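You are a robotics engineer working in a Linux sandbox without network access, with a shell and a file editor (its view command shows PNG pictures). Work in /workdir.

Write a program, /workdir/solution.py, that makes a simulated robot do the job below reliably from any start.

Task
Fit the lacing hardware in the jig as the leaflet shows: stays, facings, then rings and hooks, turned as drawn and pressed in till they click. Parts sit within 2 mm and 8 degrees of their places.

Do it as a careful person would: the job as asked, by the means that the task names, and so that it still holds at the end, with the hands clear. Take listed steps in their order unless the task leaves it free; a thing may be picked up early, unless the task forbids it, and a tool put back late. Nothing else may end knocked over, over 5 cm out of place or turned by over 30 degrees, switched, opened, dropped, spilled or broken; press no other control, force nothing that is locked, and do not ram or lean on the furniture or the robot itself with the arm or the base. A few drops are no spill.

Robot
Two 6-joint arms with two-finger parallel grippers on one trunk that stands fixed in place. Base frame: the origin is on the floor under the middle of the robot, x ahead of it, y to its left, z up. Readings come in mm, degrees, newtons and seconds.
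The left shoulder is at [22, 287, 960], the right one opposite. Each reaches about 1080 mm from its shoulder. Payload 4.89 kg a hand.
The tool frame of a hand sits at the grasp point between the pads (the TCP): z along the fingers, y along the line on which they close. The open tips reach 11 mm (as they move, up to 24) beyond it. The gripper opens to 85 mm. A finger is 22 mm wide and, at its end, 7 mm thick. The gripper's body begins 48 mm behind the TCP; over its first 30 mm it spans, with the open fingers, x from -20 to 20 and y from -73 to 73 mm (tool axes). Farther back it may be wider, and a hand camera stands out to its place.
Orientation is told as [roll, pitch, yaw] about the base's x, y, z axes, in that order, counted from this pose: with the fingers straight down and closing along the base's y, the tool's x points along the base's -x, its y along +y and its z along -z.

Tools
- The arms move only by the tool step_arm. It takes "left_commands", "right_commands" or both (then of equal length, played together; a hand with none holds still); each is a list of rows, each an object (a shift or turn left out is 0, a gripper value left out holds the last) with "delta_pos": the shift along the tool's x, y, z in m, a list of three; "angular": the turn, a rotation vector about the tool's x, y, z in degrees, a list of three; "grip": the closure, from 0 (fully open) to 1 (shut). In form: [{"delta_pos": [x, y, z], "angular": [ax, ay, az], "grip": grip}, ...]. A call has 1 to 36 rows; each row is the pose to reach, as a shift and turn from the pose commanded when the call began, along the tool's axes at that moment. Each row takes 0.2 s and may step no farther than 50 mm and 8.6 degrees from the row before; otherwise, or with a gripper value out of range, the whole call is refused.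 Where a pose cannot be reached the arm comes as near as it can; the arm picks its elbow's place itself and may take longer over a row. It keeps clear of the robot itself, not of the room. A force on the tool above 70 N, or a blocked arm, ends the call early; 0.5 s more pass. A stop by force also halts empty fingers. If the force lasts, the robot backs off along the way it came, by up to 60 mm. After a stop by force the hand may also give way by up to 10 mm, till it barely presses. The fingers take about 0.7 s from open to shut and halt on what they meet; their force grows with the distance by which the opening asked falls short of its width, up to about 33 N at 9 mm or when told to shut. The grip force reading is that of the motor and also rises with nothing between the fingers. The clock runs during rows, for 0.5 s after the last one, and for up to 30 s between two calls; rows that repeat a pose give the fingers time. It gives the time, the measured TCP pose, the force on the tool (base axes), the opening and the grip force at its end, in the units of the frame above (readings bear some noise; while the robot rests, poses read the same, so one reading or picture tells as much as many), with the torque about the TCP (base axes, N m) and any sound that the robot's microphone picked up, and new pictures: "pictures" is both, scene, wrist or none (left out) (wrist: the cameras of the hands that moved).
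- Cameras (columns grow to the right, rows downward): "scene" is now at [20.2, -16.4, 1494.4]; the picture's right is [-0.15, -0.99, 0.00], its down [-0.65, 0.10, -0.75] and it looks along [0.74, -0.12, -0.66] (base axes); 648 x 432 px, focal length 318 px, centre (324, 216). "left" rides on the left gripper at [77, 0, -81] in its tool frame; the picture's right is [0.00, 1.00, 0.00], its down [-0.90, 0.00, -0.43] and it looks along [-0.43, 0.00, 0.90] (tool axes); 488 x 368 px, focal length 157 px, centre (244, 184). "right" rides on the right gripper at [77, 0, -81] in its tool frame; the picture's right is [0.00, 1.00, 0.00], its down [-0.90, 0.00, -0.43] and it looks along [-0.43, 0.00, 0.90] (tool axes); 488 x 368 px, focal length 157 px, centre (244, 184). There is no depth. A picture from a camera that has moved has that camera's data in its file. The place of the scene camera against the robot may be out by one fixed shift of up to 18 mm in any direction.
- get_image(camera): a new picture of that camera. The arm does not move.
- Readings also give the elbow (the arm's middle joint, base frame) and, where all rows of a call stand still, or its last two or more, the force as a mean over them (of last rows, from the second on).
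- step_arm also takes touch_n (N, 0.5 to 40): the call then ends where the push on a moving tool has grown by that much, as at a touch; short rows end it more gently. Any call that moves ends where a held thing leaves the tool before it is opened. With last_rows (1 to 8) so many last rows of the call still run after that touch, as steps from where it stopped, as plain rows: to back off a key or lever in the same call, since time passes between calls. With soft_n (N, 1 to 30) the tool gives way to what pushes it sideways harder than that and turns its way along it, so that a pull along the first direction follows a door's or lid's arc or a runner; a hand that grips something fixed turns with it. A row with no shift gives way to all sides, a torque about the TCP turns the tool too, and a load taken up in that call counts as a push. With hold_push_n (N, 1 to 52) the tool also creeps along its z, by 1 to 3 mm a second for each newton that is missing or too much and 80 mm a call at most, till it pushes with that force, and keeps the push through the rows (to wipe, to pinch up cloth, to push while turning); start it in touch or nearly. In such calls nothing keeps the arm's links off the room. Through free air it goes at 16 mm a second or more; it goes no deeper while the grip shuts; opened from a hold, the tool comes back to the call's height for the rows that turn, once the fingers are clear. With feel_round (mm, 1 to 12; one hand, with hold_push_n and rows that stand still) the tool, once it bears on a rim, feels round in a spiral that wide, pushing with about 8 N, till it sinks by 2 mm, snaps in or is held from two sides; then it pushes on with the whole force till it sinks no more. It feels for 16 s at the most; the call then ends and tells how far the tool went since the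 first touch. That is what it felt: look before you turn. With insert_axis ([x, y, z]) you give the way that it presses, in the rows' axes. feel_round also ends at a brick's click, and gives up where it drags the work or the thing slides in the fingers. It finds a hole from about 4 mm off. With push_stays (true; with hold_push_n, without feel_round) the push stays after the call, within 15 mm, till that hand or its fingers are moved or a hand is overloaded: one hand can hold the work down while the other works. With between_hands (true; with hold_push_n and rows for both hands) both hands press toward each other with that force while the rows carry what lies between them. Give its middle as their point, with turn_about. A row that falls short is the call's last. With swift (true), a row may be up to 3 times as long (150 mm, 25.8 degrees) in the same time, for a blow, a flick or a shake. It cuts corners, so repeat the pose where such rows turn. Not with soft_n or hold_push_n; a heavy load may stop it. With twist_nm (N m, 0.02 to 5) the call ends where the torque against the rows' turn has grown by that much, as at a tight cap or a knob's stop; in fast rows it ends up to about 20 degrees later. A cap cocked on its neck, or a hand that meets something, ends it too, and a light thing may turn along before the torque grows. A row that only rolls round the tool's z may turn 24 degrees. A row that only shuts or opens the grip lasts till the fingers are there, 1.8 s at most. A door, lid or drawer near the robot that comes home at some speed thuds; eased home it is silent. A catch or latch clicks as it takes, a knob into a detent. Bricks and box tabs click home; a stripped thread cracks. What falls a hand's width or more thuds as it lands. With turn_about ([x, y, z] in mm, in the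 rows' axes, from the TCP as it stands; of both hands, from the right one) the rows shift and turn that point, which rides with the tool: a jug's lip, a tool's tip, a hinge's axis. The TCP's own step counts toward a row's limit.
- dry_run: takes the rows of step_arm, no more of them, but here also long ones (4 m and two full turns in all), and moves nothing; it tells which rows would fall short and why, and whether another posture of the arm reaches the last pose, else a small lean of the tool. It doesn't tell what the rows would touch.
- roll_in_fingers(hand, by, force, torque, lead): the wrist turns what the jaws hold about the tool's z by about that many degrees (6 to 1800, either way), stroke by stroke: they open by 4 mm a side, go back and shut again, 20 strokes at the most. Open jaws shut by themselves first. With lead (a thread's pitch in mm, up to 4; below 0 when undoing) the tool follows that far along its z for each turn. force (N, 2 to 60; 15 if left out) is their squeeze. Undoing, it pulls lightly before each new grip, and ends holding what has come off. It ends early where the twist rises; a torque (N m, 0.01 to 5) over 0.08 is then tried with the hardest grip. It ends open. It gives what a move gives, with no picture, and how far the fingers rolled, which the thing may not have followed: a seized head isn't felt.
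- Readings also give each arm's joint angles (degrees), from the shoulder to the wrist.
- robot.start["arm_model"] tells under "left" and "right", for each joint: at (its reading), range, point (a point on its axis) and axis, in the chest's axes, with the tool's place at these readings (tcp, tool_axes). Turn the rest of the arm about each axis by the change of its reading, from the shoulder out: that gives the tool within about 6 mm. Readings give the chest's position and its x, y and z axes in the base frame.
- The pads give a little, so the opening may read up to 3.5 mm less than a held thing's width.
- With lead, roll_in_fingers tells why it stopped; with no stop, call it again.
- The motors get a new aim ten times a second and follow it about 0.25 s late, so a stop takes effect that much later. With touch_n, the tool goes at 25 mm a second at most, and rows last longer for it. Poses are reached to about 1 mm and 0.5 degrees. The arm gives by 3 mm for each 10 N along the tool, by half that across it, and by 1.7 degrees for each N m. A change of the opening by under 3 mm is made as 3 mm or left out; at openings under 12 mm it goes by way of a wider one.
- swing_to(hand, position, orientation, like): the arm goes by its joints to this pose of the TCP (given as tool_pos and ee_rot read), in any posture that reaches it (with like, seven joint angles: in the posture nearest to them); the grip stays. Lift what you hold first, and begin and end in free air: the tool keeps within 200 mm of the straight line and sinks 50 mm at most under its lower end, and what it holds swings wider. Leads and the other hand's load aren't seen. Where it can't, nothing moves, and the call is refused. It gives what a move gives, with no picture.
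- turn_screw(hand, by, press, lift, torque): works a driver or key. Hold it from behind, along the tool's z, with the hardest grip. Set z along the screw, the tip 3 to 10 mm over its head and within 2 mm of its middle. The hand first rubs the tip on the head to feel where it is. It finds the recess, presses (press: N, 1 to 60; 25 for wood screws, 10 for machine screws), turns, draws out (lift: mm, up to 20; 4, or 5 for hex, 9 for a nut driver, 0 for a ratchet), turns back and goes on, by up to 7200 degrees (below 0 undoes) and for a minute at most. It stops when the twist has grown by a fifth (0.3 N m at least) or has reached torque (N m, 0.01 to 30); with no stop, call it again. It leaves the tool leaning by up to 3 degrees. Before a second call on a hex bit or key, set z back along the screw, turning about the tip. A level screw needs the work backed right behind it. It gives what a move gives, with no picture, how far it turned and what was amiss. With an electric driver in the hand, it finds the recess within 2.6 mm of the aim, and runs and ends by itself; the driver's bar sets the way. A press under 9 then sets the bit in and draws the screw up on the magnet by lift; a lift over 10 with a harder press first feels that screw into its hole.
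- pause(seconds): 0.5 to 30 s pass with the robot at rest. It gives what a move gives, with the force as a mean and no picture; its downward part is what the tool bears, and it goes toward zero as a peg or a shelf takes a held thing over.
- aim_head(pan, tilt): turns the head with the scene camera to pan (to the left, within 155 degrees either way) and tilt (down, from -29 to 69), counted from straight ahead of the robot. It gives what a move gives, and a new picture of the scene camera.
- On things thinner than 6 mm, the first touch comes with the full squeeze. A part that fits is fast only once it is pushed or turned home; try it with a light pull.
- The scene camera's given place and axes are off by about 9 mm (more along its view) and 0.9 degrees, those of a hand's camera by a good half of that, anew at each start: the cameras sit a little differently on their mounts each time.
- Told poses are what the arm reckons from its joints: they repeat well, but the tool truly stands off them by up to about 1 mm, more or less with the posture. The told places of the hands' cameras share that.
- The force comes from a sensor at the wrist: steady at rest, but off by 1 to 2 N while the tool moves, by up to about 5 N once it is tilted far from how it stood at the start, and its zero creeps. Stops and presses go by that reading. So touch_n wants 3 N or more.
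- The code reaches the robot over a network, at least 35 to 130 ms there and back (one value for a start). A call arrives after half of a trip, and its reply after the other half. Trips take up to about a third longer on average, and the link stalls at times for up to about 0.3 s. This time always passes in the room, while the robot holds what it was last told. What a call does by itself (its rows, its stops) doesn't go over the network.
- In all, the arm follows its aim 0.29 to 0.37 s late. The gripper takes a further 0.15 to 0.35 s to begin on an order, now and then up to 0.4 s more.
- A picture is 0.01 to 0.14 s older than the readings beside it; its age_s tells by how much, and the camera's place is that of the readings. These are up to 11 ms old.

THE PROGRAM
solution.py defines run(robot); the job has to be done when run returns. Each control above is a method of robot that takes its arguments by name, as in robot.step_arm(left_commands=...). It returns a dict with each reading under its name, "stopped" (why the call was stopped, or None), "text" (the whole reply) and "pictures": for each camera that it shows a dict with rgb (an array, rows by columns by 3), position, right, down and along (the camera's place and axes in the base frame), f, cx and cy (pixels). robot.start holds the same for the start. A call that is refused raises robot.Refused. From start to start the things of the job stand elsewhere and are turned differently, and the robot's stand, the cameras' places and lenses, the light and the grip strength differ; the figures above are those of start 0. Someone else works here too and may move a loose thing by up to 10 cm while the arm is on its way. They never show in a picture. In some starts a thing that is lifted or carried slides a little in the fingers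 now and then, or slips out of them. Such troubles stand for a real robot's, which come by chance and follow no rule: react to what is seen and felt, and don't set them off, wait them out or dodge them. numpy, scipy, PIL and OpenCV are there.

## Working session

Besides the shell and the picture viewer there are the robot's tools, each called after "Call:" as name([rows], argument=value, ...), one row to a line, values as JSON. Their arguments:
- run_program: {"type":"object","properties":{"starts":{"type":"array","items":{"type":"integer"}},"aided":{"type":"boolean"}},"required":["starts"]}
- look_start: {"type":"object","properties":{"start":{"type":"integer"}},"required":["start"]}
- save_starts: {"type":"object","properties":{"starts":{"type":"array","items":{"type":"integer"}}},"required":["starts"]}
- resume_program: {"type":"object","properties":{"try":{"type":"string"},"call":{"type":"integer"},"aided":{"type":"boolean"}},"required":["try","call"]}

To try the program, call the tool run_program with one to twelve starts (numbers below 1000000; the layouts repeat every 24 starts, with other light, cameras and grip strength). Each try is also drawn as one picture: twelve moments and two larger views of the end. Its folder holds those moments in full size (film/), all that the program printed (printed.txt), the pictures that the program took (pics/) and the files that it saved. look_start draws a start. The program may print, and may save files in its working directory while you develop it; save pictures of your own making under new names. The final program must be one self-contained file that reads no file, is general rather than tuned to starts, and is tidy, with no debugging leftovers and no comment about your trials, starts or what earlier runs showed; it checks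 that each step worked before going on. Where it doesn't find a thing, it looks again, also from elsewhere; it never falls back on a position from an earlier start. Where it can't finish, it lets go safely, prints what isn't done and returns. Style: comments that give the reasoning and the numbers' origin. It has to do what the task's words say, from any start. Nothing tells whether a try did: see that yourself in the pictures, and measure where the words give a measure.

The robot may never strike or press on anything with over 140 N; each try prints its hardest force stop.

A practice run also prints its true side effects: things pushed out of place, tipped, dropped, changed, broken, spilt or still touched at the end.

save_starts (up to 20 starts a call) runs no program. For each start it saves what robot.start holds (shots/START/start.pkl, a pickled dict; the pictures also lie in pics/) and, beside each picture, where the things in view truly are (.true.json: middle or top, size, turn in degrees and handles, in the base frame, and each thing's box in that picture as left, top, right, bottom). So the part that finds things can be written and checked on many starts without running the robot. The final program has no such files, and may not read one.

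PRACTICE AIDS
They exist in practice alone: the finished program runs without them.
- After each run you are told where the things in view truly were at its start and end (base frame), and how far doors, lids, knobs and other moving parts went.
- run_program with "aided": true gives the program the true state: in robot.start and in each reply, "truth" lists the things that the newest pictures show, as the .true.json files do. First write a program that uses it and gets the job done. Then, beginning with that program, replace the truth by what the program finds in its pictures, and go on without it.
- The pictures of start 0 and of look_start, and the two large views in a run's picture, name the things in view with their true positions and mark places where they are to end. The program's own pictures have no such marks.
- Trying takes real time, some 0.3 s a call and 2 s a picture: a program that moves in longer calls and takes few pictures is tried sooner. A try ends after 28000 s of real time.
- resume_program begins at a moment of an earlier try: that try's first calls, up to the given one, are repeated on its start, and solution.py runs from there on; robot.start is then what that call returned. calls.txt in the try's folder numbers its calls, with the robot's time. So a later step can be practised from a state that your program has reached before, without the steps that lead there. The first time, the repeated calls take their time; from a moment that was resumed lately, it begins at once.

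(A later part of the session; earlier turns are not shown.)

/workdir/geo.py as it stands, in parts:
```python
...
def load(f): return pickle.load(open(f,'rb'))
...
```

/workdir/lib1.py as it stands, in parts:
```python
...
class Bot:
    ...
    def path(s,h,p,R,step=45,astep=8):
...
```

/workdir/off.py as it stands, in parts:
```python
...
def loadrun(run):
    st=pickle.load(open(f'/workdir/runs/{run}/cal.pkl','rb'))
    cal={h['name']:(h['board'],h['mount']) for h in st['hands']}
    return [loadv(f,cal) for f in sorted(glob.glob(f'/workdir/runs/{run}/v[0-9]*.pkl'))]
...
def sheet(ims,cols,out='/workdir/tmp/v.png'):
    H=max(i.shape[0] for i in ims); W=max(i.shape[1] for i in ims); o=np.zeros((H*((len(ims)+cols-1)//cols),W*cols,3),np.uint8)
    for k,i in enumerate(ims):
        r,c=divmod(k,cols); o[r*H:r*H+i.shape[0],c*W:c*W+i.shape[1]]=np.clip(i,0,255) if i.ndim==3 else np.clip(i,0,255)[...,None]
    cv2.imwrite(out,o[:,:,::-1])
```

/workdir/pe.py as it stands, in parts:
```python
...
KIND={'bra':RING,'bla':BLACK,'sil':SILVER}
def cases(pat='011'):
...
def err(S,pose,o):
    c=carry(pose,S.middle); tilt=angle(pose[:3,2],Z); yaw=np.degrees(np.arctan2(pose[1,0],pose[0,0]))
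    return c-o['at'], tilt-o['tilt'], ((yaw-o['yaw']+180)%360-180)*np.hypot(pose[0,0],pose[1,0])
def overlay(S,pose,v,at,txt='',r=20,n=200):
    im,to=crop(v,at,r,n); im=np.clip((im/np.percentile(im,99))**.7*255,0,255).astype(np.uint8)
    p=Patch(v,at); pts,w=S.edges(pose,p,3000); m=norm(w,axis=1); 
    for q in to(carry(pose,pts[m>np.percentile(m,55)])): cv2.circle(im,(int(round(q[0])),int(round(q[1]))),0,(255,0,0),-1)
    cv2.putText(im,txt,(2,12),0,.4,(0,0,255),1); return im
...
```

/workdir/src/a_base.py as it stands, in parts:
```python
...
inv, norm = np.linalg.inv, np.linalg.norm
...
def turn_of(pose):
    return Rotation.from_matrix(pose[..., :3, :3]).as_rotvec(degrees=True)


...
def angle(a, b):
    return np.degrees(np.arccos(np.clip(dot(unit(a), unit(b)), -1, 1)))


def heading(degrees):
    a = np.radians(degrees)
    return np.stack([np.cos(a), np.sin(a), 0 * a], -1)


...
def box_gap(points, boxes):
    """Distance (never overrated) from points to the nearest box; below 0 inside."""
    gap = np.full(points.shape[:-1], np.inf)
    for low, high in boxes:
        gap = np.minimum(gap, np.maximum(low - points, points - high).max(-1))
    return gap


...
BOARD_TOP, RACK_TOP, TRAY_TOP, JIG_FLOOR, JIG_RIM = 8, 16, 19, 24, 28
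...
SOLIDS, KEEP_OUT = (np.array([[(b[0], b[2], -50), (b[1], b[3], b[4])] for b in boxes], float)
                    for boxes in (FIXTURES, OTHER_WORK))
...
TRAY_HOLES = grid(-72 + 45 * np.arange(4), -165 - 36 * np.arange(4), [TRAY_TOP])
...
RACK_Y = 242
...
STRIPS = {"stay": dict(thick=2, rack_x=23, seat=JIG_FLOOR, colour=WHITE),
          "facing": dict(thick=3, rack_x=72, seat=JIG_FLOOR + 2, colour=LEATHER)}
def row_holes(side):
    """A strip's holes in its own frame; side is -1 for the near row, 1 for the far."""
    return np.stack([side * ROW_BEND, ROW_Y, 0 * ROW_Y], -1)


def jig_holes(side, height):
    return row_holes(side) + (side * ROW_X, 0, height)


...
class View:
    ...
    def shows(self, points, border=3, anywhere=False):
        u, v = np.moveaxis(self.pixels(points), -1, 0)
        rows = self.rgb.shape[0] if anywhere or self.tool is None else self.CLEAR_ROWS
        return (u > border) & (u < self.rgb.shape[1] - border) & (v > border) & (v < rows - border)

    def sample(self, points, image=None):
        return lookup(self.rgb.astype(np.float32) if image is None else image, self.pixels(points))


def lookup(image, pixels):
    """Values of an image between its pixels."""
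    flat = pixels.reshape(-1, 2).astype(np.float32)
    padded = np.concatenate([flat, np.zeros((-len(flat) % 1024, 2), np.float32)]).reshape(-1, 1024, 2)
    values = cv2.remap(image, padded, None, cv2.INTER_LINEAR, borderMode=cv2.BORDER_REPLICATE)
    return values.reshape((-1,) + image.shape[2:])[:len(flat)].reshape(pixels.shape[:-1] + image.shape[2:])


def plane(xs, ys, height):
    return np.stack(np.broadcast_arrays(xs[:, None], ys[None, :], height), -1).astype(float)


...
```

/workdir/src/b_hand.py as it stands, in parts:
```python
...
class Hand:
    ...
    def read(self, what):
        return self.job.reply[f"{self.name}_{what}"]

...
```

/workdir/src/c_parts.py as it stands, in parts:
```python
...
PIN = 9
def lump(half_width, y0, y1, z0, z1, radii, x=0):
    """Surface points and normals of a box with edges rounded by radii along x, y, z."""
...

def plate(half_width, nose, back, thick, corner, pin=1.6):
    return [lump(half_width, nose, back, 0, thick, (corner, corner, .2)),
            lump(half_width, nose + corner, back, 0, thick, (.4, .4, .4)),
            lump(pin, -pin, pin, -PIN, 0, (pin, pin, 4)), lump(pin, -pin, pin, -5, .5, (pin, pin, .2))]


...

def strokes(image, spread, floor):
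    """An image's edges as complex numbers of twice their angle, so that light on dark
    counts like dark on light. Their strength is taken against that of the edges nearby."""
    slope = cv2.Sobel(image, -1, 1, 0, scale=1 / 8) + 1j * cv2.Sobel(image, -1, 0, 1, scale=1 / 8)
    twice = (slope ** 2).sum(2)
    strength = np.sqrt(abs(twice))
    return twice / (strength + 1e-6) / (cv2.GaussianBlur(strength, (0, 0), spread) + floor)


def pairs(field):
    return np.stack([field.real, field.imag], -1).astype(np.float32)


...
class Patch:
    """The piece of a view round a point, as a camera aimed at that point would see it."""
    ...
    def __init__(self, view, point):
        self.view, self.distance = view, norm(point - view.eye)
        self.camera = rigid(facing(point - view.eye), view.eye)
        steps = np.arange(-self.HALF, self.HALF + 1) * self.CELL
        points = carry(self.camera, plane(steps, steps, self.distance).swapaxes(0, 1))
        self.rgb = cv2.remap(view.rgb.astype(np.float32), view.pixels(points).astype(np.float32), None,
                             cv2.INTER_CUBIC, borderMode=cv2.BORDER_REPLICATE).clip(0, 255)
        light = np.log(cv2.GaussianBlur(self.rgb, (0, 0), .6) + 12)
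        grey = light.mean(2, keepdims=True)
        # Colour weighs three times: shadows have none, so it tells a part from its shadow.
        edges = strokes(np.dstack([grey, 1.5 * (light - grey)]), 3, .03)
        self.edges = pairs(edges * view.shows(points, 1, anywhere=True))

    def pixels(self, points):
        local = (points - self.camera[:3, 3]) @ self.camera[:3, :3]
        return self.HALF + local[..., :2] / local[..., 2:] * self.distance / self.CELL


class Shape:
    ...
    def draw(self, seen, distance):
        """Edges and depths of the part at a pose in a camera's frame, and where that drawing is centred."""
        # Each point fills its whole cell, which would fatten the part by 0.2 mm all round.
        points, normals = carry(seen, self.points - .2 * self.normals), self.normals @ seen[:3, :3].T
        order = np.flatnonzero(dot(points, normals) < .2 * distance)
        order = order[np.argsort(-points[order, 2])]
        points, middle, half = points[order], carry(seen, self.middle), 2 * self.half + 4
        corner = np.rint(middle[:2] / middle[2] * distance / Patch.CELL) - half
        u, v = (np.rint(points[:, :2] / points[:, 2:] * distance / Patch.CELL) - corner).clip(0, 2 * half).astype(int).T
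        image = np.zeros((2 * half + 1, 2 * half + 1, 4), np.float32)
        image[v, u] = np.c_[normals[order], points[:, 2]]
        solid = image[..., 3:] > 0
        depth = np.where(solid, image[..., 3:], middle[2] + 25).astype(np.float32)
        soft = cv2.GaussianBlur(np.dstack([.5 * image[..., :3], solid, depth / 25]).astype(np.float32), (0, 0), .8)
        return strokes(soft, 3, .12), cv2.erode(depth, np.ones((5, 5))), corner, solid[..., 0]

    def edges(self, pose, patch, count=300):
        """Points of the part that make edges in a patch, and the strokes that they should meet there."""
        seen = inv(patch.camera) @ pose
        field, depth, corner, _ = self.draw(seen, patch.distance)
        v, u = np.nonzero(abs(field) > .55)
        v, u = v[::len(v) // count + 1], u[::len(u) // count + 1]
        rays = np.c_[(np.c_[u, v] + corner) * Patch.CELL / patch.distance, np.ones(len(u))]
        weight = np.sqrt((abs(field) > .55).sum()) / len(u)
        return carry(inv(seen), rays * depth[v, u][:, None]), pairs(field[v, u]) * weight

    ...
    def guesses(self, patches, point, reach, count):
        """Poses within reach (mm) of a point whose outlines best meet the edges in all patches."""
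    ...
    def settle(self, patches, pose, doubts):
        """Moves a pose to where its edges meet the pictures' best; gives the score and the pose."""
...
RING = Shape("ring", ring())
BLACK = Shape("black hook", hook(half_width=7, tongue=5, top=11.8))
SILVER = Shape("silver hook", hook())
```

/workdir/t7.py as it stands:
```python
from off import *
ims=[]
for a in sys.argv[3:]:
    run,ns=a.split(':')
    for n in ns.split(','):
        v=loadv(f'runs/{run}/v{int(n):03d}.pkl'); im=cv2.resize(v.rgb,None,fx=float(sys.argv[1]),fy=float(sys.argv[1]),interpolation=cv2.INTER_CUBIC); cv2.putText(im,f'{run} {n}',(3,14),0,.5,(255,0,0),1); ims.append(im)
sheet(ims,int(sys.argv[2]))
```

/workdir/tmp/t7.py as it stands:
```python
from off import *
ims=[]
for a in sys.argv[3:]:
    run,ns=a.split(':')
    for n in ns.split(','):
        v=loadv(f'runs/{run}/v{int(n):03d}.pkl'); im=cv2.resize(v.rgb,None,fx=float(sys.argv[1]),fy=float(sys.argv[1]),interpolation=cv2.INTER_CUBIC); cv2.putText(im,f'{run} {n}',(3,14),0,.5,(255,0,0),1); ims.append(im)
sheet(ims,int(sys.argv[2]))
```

```bash
cd /workdir && python3 - <<'E'
s=open('src/c_parts.py').read()
a=s.index('def plate('); b=s.index('def strokes(')
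s=s[:a]+'''def plate(half_width, nose, back):
    return [lump(half_width, nose, back, 0, 2.4, (4, 4, .2)), lump(half_width, nose + 4, back, 0, 2.4, (.4, .4, .4)),
            lump(1.6, -1.6, 1.6, -PIN, 0, (1.6, 1.6, 4)), lump(1.6, -1.6, 1.6, -5, .5, (1.6, 1.6, .2))]


def hook(half_width, tongue, top):
    return plate(half_width, -8.1, 8.4) + [
        lump(tongue, 6, 8.4, 1, top, (.6, .6, .6)),  # back wall
        lump(tongue, -5, 8.4, top - 2.4, top, (.6, .6, .6)),  # tongue
        lump(2.9, -6.3, -.5, 1.2, 3.6, (2.9, 2.9, 1.2))]  # dome


def ring():
    bow = [(x, y, y) for x, y, _ in heading(np.linspace(0, 180, 36)) * 7.5 + 12.35 * Y]
    return plate(5.7, -7.3, 8.9) + [
        lump(5.5, 4, 10.3, 1, 7.4, (2, 2, 2)),  # barrel
        lump(4.7, -6.4, 3, 0, 4.7, (4.7, 4.7, 2.35))] + [  # dome, then the loop's wire
        lump(1, a - 1, b + 1, 3.1, 5.1, (1, 1, 1), x) for x, a, b in bow + [(-7.5, 8, 12.35), (7.5, 8, 12.35)]]


'''+s[b:]
s=s.replace('hook(half_width=7, tongue=5, top=11.8)','hook(6.8, 4.7, 11.7)').replace('"silver hook", hook())','"silver hook", hook(5.7, 3.3, 9.8))')
s=s.replace("strokes(np.dstack([grey, 1.5 * (light - grey)]), 3, .03)","strokes(np.dstack([grey, K['col'] * (light - grey)]), K['spread'], K['floor'])")
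s=s.replace("cv2.GaussianBlur(self.rgb, (0, 0), .6) + 12","cv2.GaussianBlur(self.rgb, (0, 0), K['blur']) + K['black']")
s=s.replace("np.dstack([.5 * image[..., :3], solid, depth / 25])","np.dstack([K['nw'] * image[..., :3], solid, depth / 25])")
s=s.replace("strokes(soft, 3, .12)","strokes(soft, 3, K['tfloor'])").replace("abs(field) > .55","abs(field) > K['thr']")
s=s.replace("PIN = 9\n","PIN = 9\nK = dict(col=1.5, spread=3, floor=.03, blur=.6, black=12, nw=.5, tfloor=.12, thr=.55)\n")
open('src/c_parts.py','w').write(s)
E
cat > pe2.py <<'E'
from pe import *
import os
C=cases()+cases('009')
if not os.path.exists('tmp/hyp.pkl'):
    rng=np.random.default_rng(1); H={}
    for run,k,o,vs in C:
        S=KIND[o['name'][:3]]; at=o['at']+rng.normal(size=3)*(2.5,2.5,1.5); P=[Patch(v,at) for v in vs]
        G=S.guesses(P,at,9,14)
        R=sorted([S.settle(P,g,(1.5,1))+(i,) for i,g in enumerate(G)],key=lambda a:-a[0])
        R=sorted([S.settle(P,g,(.5,))+(i,) for s,g,i in R[:8]],key=lambda a:-a[0])
        H[run,k]=R; s,pose,i=R[0]; e=err(S,pose,o)
        if norm(e[0])>2.5 or abs(e[1])>10 or abs(e[2])>12 or i>5: print(run,k,S.name,o['tilt'],'rank',i,np.array([r[0] for r in R[:4]]),e[0],round(e[1]),round(e[2]),flush=True)
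    pickle.dump(H,open('tmp/hyp.pkl','wb'))
E
rm -f tmp/hyp.pkl; time python3 pe2.py
```

```text
011_start0 6 ring 180 rank 13 [32.4  32.3  32.2  32.05] [1.11 0.65 0.46] -1 0
011_start0 9 silver hook 52 rank 13 [22.06 21.7  20.66 20.45] [ 0.56  0.5  -0.27] 1 -3
011_start1 2 ring 41 rank 8 [32.54 32.25 31.57 31.18] [0.08 0.46 0.34] 11 -3
011_start1 13 silver hook 108 rank 11 [18.18 18.08 18.06 17.93] [ 0.1  -0.58 -0.14] 2 1
011_start10 6 ring 0 rank 9 [37.65 37.47 36.01 35.97] [-0.92  0.26  0.62] 1 -1
011_start10 8 silver hook 180 rank 11 [21.29 21.26 21.26 20.87] [-0.59 -0.09  0.77] -1 1
011_start11 0 ring 180 rank 10 [33.61 33.58 33.51 33.27] [0.34 0.04 1.9 ] -2 0
011_start11 2 ring 180 rank 10 [32.48 32.41 32.17 32.02] [ 0.1  -0.19  0.88] -1 0
011_start2 2 ring 0 rank 6 [34.5  34.46 34.39 34.13] [-0.37 -0.41 -0.04] 3 0
011_start2 4 ring 0 rank 12 [34.42 34.25 34.12 34.04] [-0.66 -0.23  0.21] 2 -1
011_start2 6 ring 0 rank 6 [35.95 35.8  35.07 34.73] [-0.6  -0.19  0.06] 2 0
011_start2 10 silver hook 180 rank 6 [18.02 17.9  17.9  13.57] [-0.63  0.07  0.77] -7 -2
011_start4 2 ring 0 rank 9 [39.88 39.02 38.75 38.41] [-0.1   0.69  1.25] 7 2
011_start5 3 ring 60 rank 9 [27.06 26.83 26.62 26.15] [-0.43  0.61  0.13] 2 1
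011_start5 5 ring 34 rank 9 [33.58 32.93 32.68 32.59] [-0.09 -0.89 -0.06] 2 0
011_start5 10 silver hook 0 rank 6 [15.64 15.3  14.93 14.82] [-1.06  0.09  0.07] 4 -1
011_start6 1 ring 12 rank 8 [32.09 31.84 31.28 30.95] [-1.    0.65 -0.16] 0 0
011_start6 3 ring 13 rank 9 [30.05 30.04 28.89 28.76] [-0.32  0.74 -0.32] -3 -1
011_start6 8 silver hook 178 rank 7 [20.74 20.33 20.06 19.93] [-0.59  0.32 -0.41] -5 2
011_start6 12 ring 60 rank 10 [36.69 36.62 36.45 36.13] [-0.36  1.32 -0.45] 2 2
011_start7 0 ring 180 rank 10 [37.46 37.06 36.95 36.61] [ 0.2  -0.07  0.79] -2 -1
011_start7 13 black hook 180 rank 13 [29.58 29.49 29.45 28.84] [0.45 0.37 0.67] -3 1
011_start9 2 ring 13 rank 7 [26.77 26.62 26.56 26.56] [ 1.01 -0.68  0.45] 2 -2
011_start9 13 black hook 102 rank 7 [25.12 24.66 24.03 23.65] [ 1.55  0.23 -0.47] -1 -2
009_start3 2 ring 0 rank 6 [37.1  36.35 35.97 35.85] [-0.87 -0.38  0.29] 2 -1
009_start3 3 ring 18 rank 12 [35.09 34.7  34.45 34.38] [-0.2  -0.15 -0.28] 2 0
009_start3 10 silver hook 108 rank 1 [15.4  14.19 13.9  13.47] [-0.72 -0.96 -4.71] -12 -27
009_start3 15 black hook 0 rank 7 [35.89 35.58 35.09 35.01] [0.16 0.07 0.06] 1 0
009_start8 2 ring 60 rank 13 [33.22 33.11 32.99 32.84] [-0.34 -0.56  0.76] 1 -2
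009_start8 5 ring 8 rank 12 [31.19 30.99 30.61 30.47] [ 0.51 -1.07 -0.04] -2 -1
009_start8 6 ring 0 rank 11 [39.26 38.71 38.44 38.2 ] [-0.52 -0.21  0.75] 3 1
009_start8 8 silver hook 117 rank 12 [22.98 22.24 20.98 18.58] [-0.02 -1.26  1.5 ] 1 -3
009_start8 10 silver hook 0 rank 6 [18.46 18.21 18.16 18.12] [ 0.35 -0.43  1.12] 2 0
009_start8 13 silver hook 114 rank 6 [22.06 21.47 20.86 20.81] [ 0.13 -0.17 -1.11] 7 -5
real	3m22.760s
user	4m14.548s
sys	0m4.372s
```

```bash
cd /workdir && cat > pe3.py <<'E'
from pe import *
C=cases()+cases('009'); H=pickle.load(open('tmp/hyp.pkl','rb')); rows=[]; E={}
for run,k,o,vs in C:
    S=KIND[o['name'][:3]]; R=H[run,k]; s,pose,i=R[0]
    alt=[r[0] for r in R if norm(turn_of(inv(pose)@r[1]))>30]
    rows.append((s/(alt[0] if alt else s/2),s,run,k,o,vs,S,pose)); e=err(S,pose,o); E.setdefault(S.name,[]).append(np.r_[e[0],e[1:],s])
for n,e in E.items(): print(n,np.mean(e,0),np.std(e,0),np.min(e,0),np.max(e,0))
rows.sort(key=lambda a:a[0]); ims=[]
for m,s,run,k,o,vs,S,pose in rows[:15]:
    print(run,k,S.name,o['tilt'],round(m,2),round(s,1)); ims+=[overlay(S,pose,v,o['at'],f'{run} {k} {m:.2f} {s:.0f}') for v in (vs*2)[:3]]
sheet(ims,9)
E
python3 pe3.py
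```

```text
ring [ 0.06  0.11  0.14  0.84 -0.11 32.82] [0.65 0.57 0.59 2.05 1.55 3.54] [-1.22 -1.39 -1.59 -2.73 -6.13 23.55] [ 1.58  1.47  1.9  10.74  4.78 40.08]
silver hook [ 0.06  0.09  0.18  0.89 -0.29 19.25] [0.58 0.54 0.88 2.66 4.47 2.5 ] [ -1.18  -1.26  -4.71 -11.81 -27.22  13.91] [ 1.94  1.45  1.65  6.87 11.51 24.9 ]
black hook [ 0.02  0.19 -0.12  0.42  0.55 27.9 ] [0.67 0.26 0.35 1.42 1.63 4.46] [-0.83 -0.38 -0.57 -2.53 -2.02 22.34] [ 1.55  0.52  0.67  2.72  3.56 35.89]
009_start8 13 silver hook 114 1.03 22.1
009_start3 10 silver hook 108 1.09 15.4
009_start8 10 silver hook 0 1.09 18.5
011_start5 10 silver hook 0 1.12 15.6
011_start1 2 ring 41 1.13 32.5
011_start2 8 silver hook 176 1.13 15.8
011_start11 11 silver hook 0 1.14 18.8
011_start11 9 silver hook 108 1.15 21.3
011_start10 9 silver hook 180 1.16 17.0
011_start2 9 silver hook 0 1.17 20.6
011_start4 2 ring 0 1.18 39.9
011_start5 11 silver hook 108 1.18 19.8
011_start10 0 ring 7 1.18 27.4
011_start4 7 silver hook 0 1.19 21.4
011_start1 12 silver hook 108 1.19 14.5
```

View /workdir/tmp/v.png

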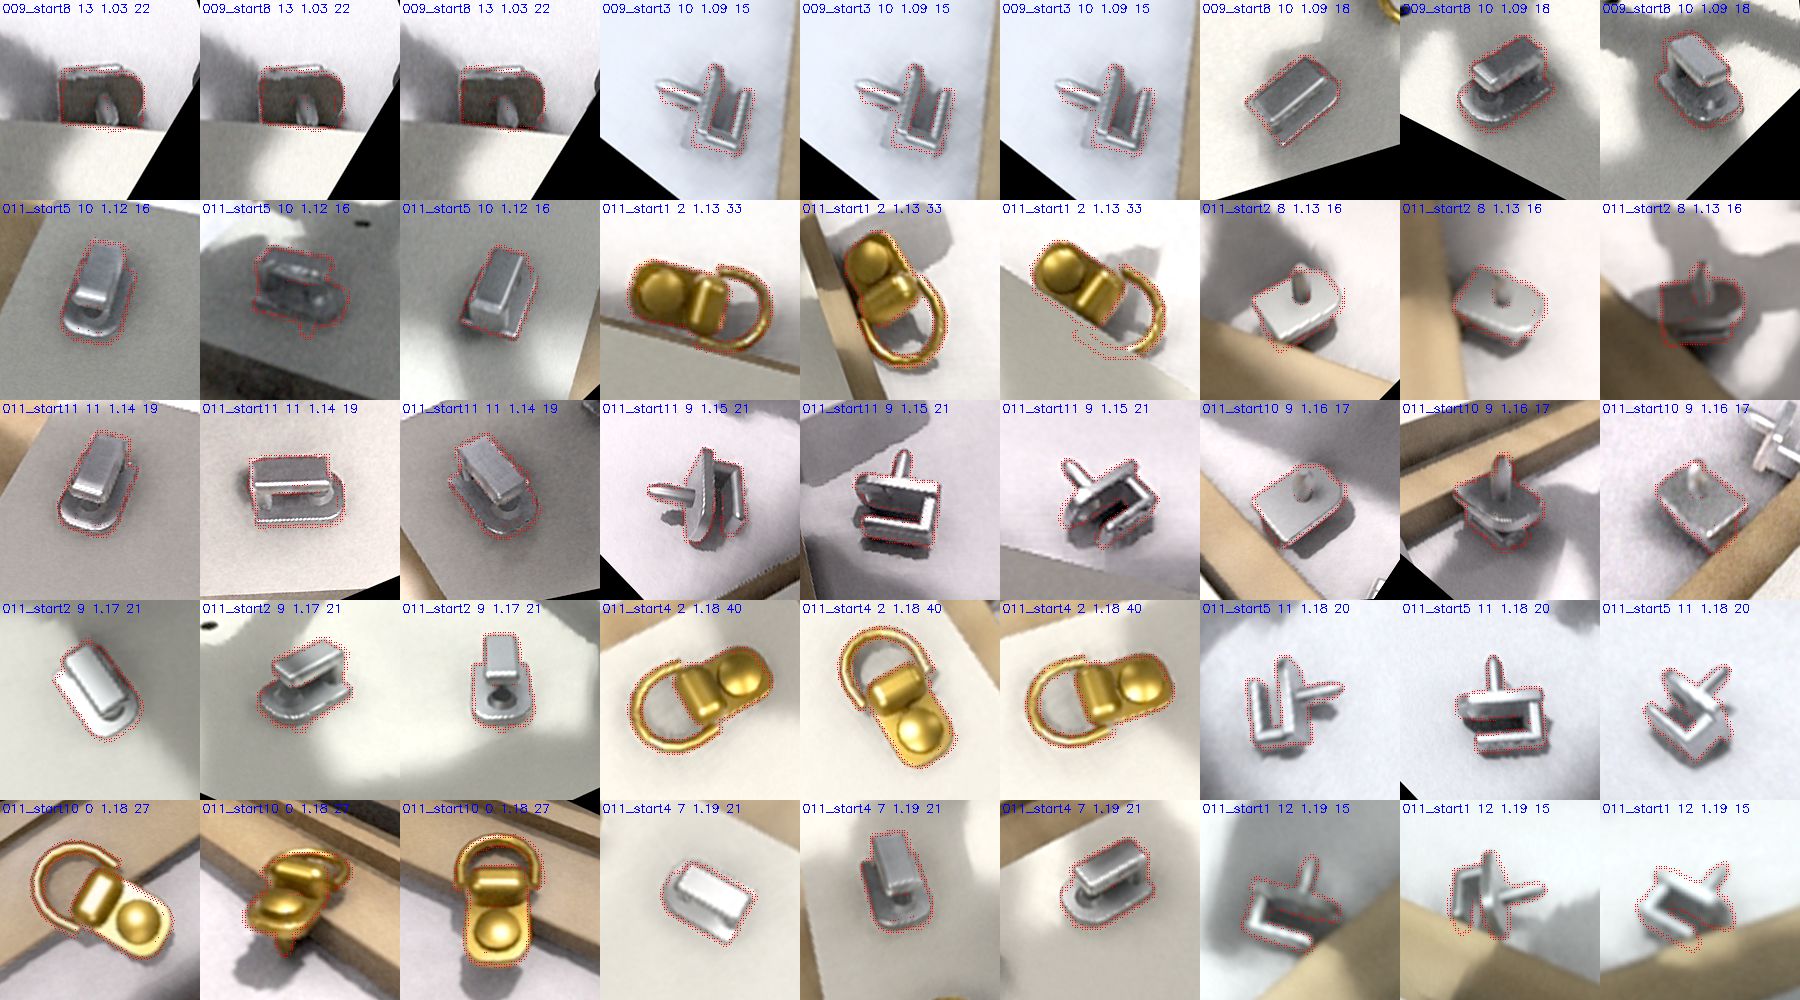

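```bash
cd /workdir && cat > pe4.py <<'E'
from pe import *
C=cases()+cases('009'); H=pickle.load(open('tmp/hyp.pkl','rb')); rows={}
for run,k,o,vs in C:
    S=KIND[o['name'][:3]]; s,pose,i=H[run,k][0]; P=[Patch(v,o['at']) for v in vs]
    f=[]
    for p in P:
        _,_,corner,solid=S.draw(inv(p.camera)@pose,p.distance); solid=cv2.erode(solid.astype(np.uint8),np.ones((3,3)))
        v,u=np.nonzero(solid); c=lookup(p.rgb,np.c_[u,v]+corner+p.HALF); ref=np.percentile(p.rgb.mean(2)[20:-20,20:-20],80)
        m=np.median(c,0); f.append([np.median(c.mean(1))/ref,np.percentile(c.mean(1),85)/ref,np.median((c[:,1]-c[:,2])/(c[:,1]+5))])
    f=np.mean(f,0); d=0
    if S is not RING:
        d=BLACK.settle(P,pose,(1,.5))[0]/SILVER.settle(P,pose,(1,.5))[0]
    rows.setdefault(S.name,[]).append(np.r_[f,d])
for n,r in rows.items(): print(n,len(r),'\n',np.percentile(r,[0,5,50,95,100],axis=0))
E
python3 pe4.py; python3 t7.py 1.33 3 011_start0:15,16,17,18,19,20,21,22,23,24,25,26
```

```text
ring 85 
 [[0.23 0.36 0.49 0.  ]
 [0.26 0.42 0.55 0.  ]
 [0.37 0.6  0.63 0.  ]
 [0.52 0.86 0.69 0.  ]
 [0.61 0.95 0.73 0.  ]]
silver hook 68 
 [[ 0.17  0.31 -0.08  0.45]
 [ 0.37  0.57 -0.05  0.56]
 [ 0.51  0.76 -0.    0.75]
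 [ 0.71  1.08  0.08  0.96]
 [ 0.94  1.39  0.11  1.  ]]
black hook 10 
 [[ 0.1   0.22 -0.08  1.22]
 [ 0.12  0.22 -0.07  1.28]
 [ 0.18  0.3  -0.02  1.52]
 [ 0.25  0.39  0.04  1.79]
 [ 0.28  0.39  0.06  1.91]]
```

View /workdir/tmp/v.png

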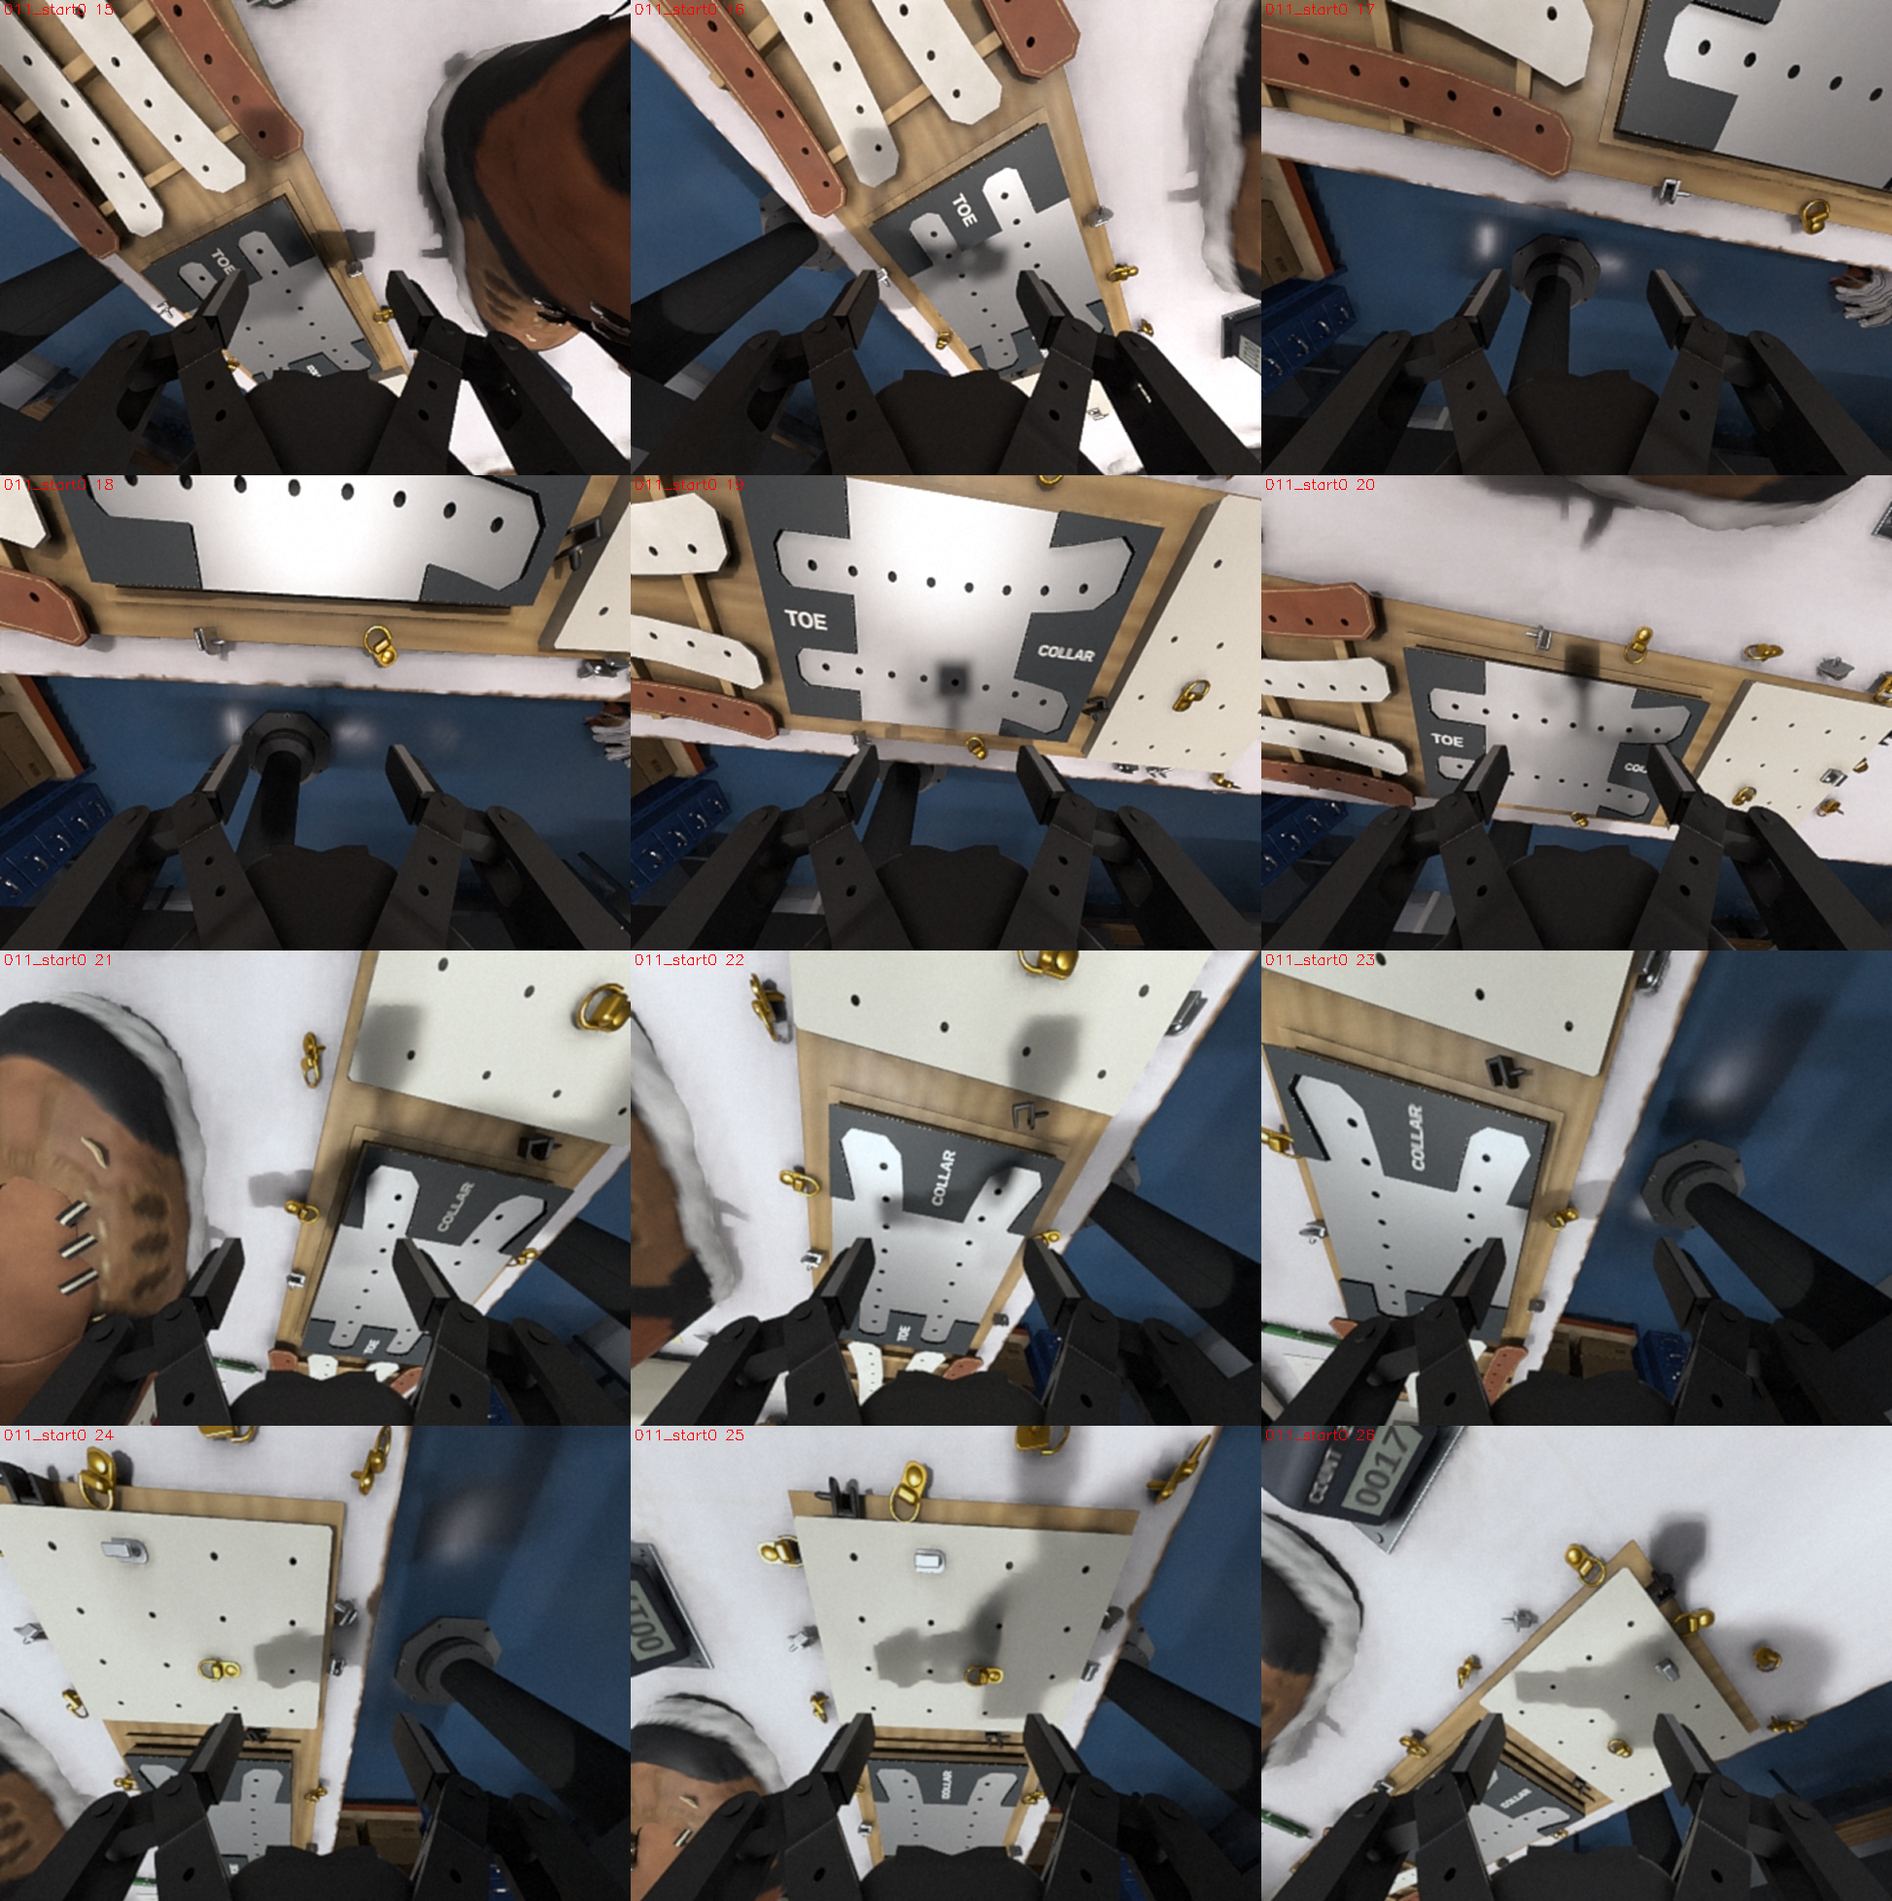

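```bash
cd /workdir && python3 - <<'E'
s=open('src/c_parts.py').read()
s=s.replace("K['col']","1.5").replace("K['spread'], K['floor']","3, .03").replace("K['blur']) + K['black']",".6) + 12").replace("K['nw']",".5").replace("K['tfloor']",".12").replace("K['thr']",".55")
s=s.replace("K = dict(col=1.5, spread=3, floor=.03, blur=.6, black=12, nw=.5, tfloor=.12, thr=.55)\n","")
open('src/c_parts.py','w').write(s)
E
cat > sv.py <<'E'
from pe import *
def surface(points):
    inside = ((points[..., None, :2] > SOLIDS[:, 0, :2]) & (points[..., None, :2] < SOLIDS[:, 1, :2])).all(-1)
    return (inside * SOLIDS[:, 1, 2]).max(-1)
def busy_map(views, holes):
    spots = plane(np.arange(-140, 190, 2.), np.arange(-450, 370, 2.), 0)
    spots[..., 2] = surface(spots) + 6
    total, weight = 0, 1e-3
    for view in views:
        light = np.log(cv2.GaussianBlur(view.rgb.astype(np.float32), (0, 0), .7) + 12)
        slope = cv2.Sobel(light, -1, 1, 0, scale=1 / 8) + 1j * cv2.Sobel(light, -1, 0, 1, scale=1 / 8)
        twice = (slope ** 2).mean(2)
        strength = np.sqrt(abs(twice)); twice = twice / (strength**2 + FL**2)
        keep = np.ones(twice.shape, np.float32)
        for hole in holes[view.shows(holes, anywhere=True)]:
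            cv2.fillConvexPoly(keep, np.rint(view.pixels(hole + 4 * heading(np.arange(0, 360, 30)))).astype(np.int32), 0)
        twice *= keep
        busy = cv2.GaussianBlur(abs(twice), (0, 0), SG) - norm(cv2.GaussianBlur(pairs(twice), (0, 0), SG), axis=2)
        sight = view.eye - spots
        w = view.shows(spots, 6) * np.clip((55 - angle(sight, Z)) / 25, 0, 1) * np.clip((260 - norm(sight, axis=-1)) / 120, 0, 1)
        total, weight = total + w * view.sample(spots, busy.astype(np.float32)), weight + w
    return spots, total / weight * (weight > .2) * (box_gap(spots, KEEP_OUT) > 0)
FL=float(sys.argv[1]); SG=float(sys.argv[2])
holes=np.vstack([TRAY_HOLES]+[jig_holes(s,JIG_FLOOR) for s in (-1,1)]+[row_holes(s)+(s*S['rack_x'],RACK_Y,RACK_TOP+S['thick']) for s in (-1,1) for S in STRIPS.values()])
ims=[]
for run in sorted(glob.glob('runs/011_*')):
    parts=pickle.load(open(f'{run}/parts.pkl','rb')); V=[v for v in loadrun(run[5:]) if v.tag in('survey','cal')]
    t0=time.time(); spots,b=busy_map(V,holes); b=cv2.GaussianBlur(b,(0,0),1)
    pk=(b==cv2.dilate(b,np.ones((9,9))))&(b>.02); P=spots[pk][np.argsort(-b[pk])]; s=np.sort(b[pk])[::-1]
    out=[]
    for o in parts.values():
        d=norm(P[:,:2]-o['at'][:2],axis=1); j=np.flatnonzero(d<11); j=j[0] if len(j) else d.argmin(); out.append(f"{o['name'][:2]}{j}:{s[j]:.2f}/{d[j]:.0f}")
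    print(run[5:],len(P),f'{time.time()-t0:.1f}',' '.join(out))
    im=cv2.cvtColor(cv2.resize(np.clip(b*700,0,255).astype(np.uint8),None,fx=2,fy=2),cv2.COLOR_GRAY2RGB)
    for o in parts.values(): cv2.circle(im,(int(o['at'][1]+450),int(o['at'][0]+140)),16,{'br':(255,200,0),'si':(0,200,255),'bl':(255,0,0)}[o['name'][:2]],1)
    ims.append(im)
sheet(ims,2)
E
python3 sv.py .05 5
```

```text
011_start0 138 0.8 br3:0.61/6 br0:0.66/5 br8:0.55/8 br4:0.58/9 br5:0.57/7 br14:0.51/4 br12:0.52/4 br2:0.61/6 si6:0.56/2 si15:0.47/5 si13:0.52/4 si39:0.25/7 si9:0.53/3 bl1:0.63/5 si10:0.52/2
011_start1 132 0.8 br1:0.66/6 br0:0.69/2 br6:0.59/4 br12:0.52/3 br11:0.52/3 br2:0.64/5 br7:0.58/9 br5:0.59/9 si10:0.53/1 si8:0.55/4 si18:0.45/5 si20:0.42/7 si15:0.48/4 si19:0.44/1 bl9:0.53/3 bl3:0.60/1
011_start10 148 0.8 br1:0.69/5 br6:0.57/7 br3:0.62/5 br5:0.58/10 br11:0.51/5 br18:0.42/6 br9:0.52/3 br0:0.70/4 si12:0.49/11 si14:0.47/9 si4:0.60/4 si8:0.52/1 si7:0.53/2
011_start11 155 0.8 br15:0.48/6 br11:0.52/5 br7:0.54/11 br1:0.66/2 br14:0.49/7 br3:0.63/8 br4:0.60/7 si8:0.54/1 si6:0.56/3 si16:0.48/5 si10:0.52/6 si33:0.27/9 br2:0.63/6 si26:0.30/9
011_start2 141 0.8 br12:0.47/5 br2:0.60/9 br14:0.47/4 br5:0.53/3 br8:0.51/3 br7:0.52/6 br11:0.48/5 br6:0.52/4 si17:0.40/6 si34:0.26/6 si20:0.36/8 si9:0.50/9 si4:0.53/2 bl0:0.62/5
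011_start4 125 0.7 br19:0.42/8 br7:0.56/6 br12:0.50/4 br11:0.51/3 br4:0.57/9 br2:0.62/6 br0:0.63/6 si37:0.25/9 si6:0.56/2 si8:0.54/2 si10:0.52/1 si13:0.50/4 br3:0.60/10 si9:0.53/2
011_start5 157 0.8 br3:0.57/9 br18:0.41/4 br13:0.48/4 br5:0.55/10 br7:0.54/10 br4:0.56/4 si15:0.48/7 si8:0.54/5 si12:0.49/2 si2:0.58/2 si45:0.22/6 si16:0.46/1 br1:0.59/8 br6:0.54/5 bl9:0.52/4 bl0:0.61/3
011_start6 137 0.8 br11:0.51/3 br0:0.73/6 br6:0.56/5 br1:0.72/3 br9:0.53/6 br12:0.51/4 si10:0.52/2 si5:0.57/7 si20:0.36/1 si24:0.34/10 si13:0.49/5 si14:0.49/0 br4:0.61/8 br2:0.62/3
011_start7 130 0.8 br13:0.47/8 br6:0.53/3 br5:0.53/3 br8:0.52/4 br0:0.57/5 br9:0.52/4 br7:0.52/2 si12:0.48/0 si20:0.40/3 si14:0.46/2 si10:0.52/5 si3:0.55/6 br1:0.56/7 bl16:0.44/6
011_start9 132 0.7 br0:0.65/3 br4:0.55/9 br2:0.60/7 br9:0.50/3 br7:0.52/4 br10:0.49/3 br13:0.46/5 si1:0.61/5 si3:0.58/5 si6:0.53/2 si14:0.45/4 si8:0.51/2 br1:0.61/16 bl12:0.48/3
```

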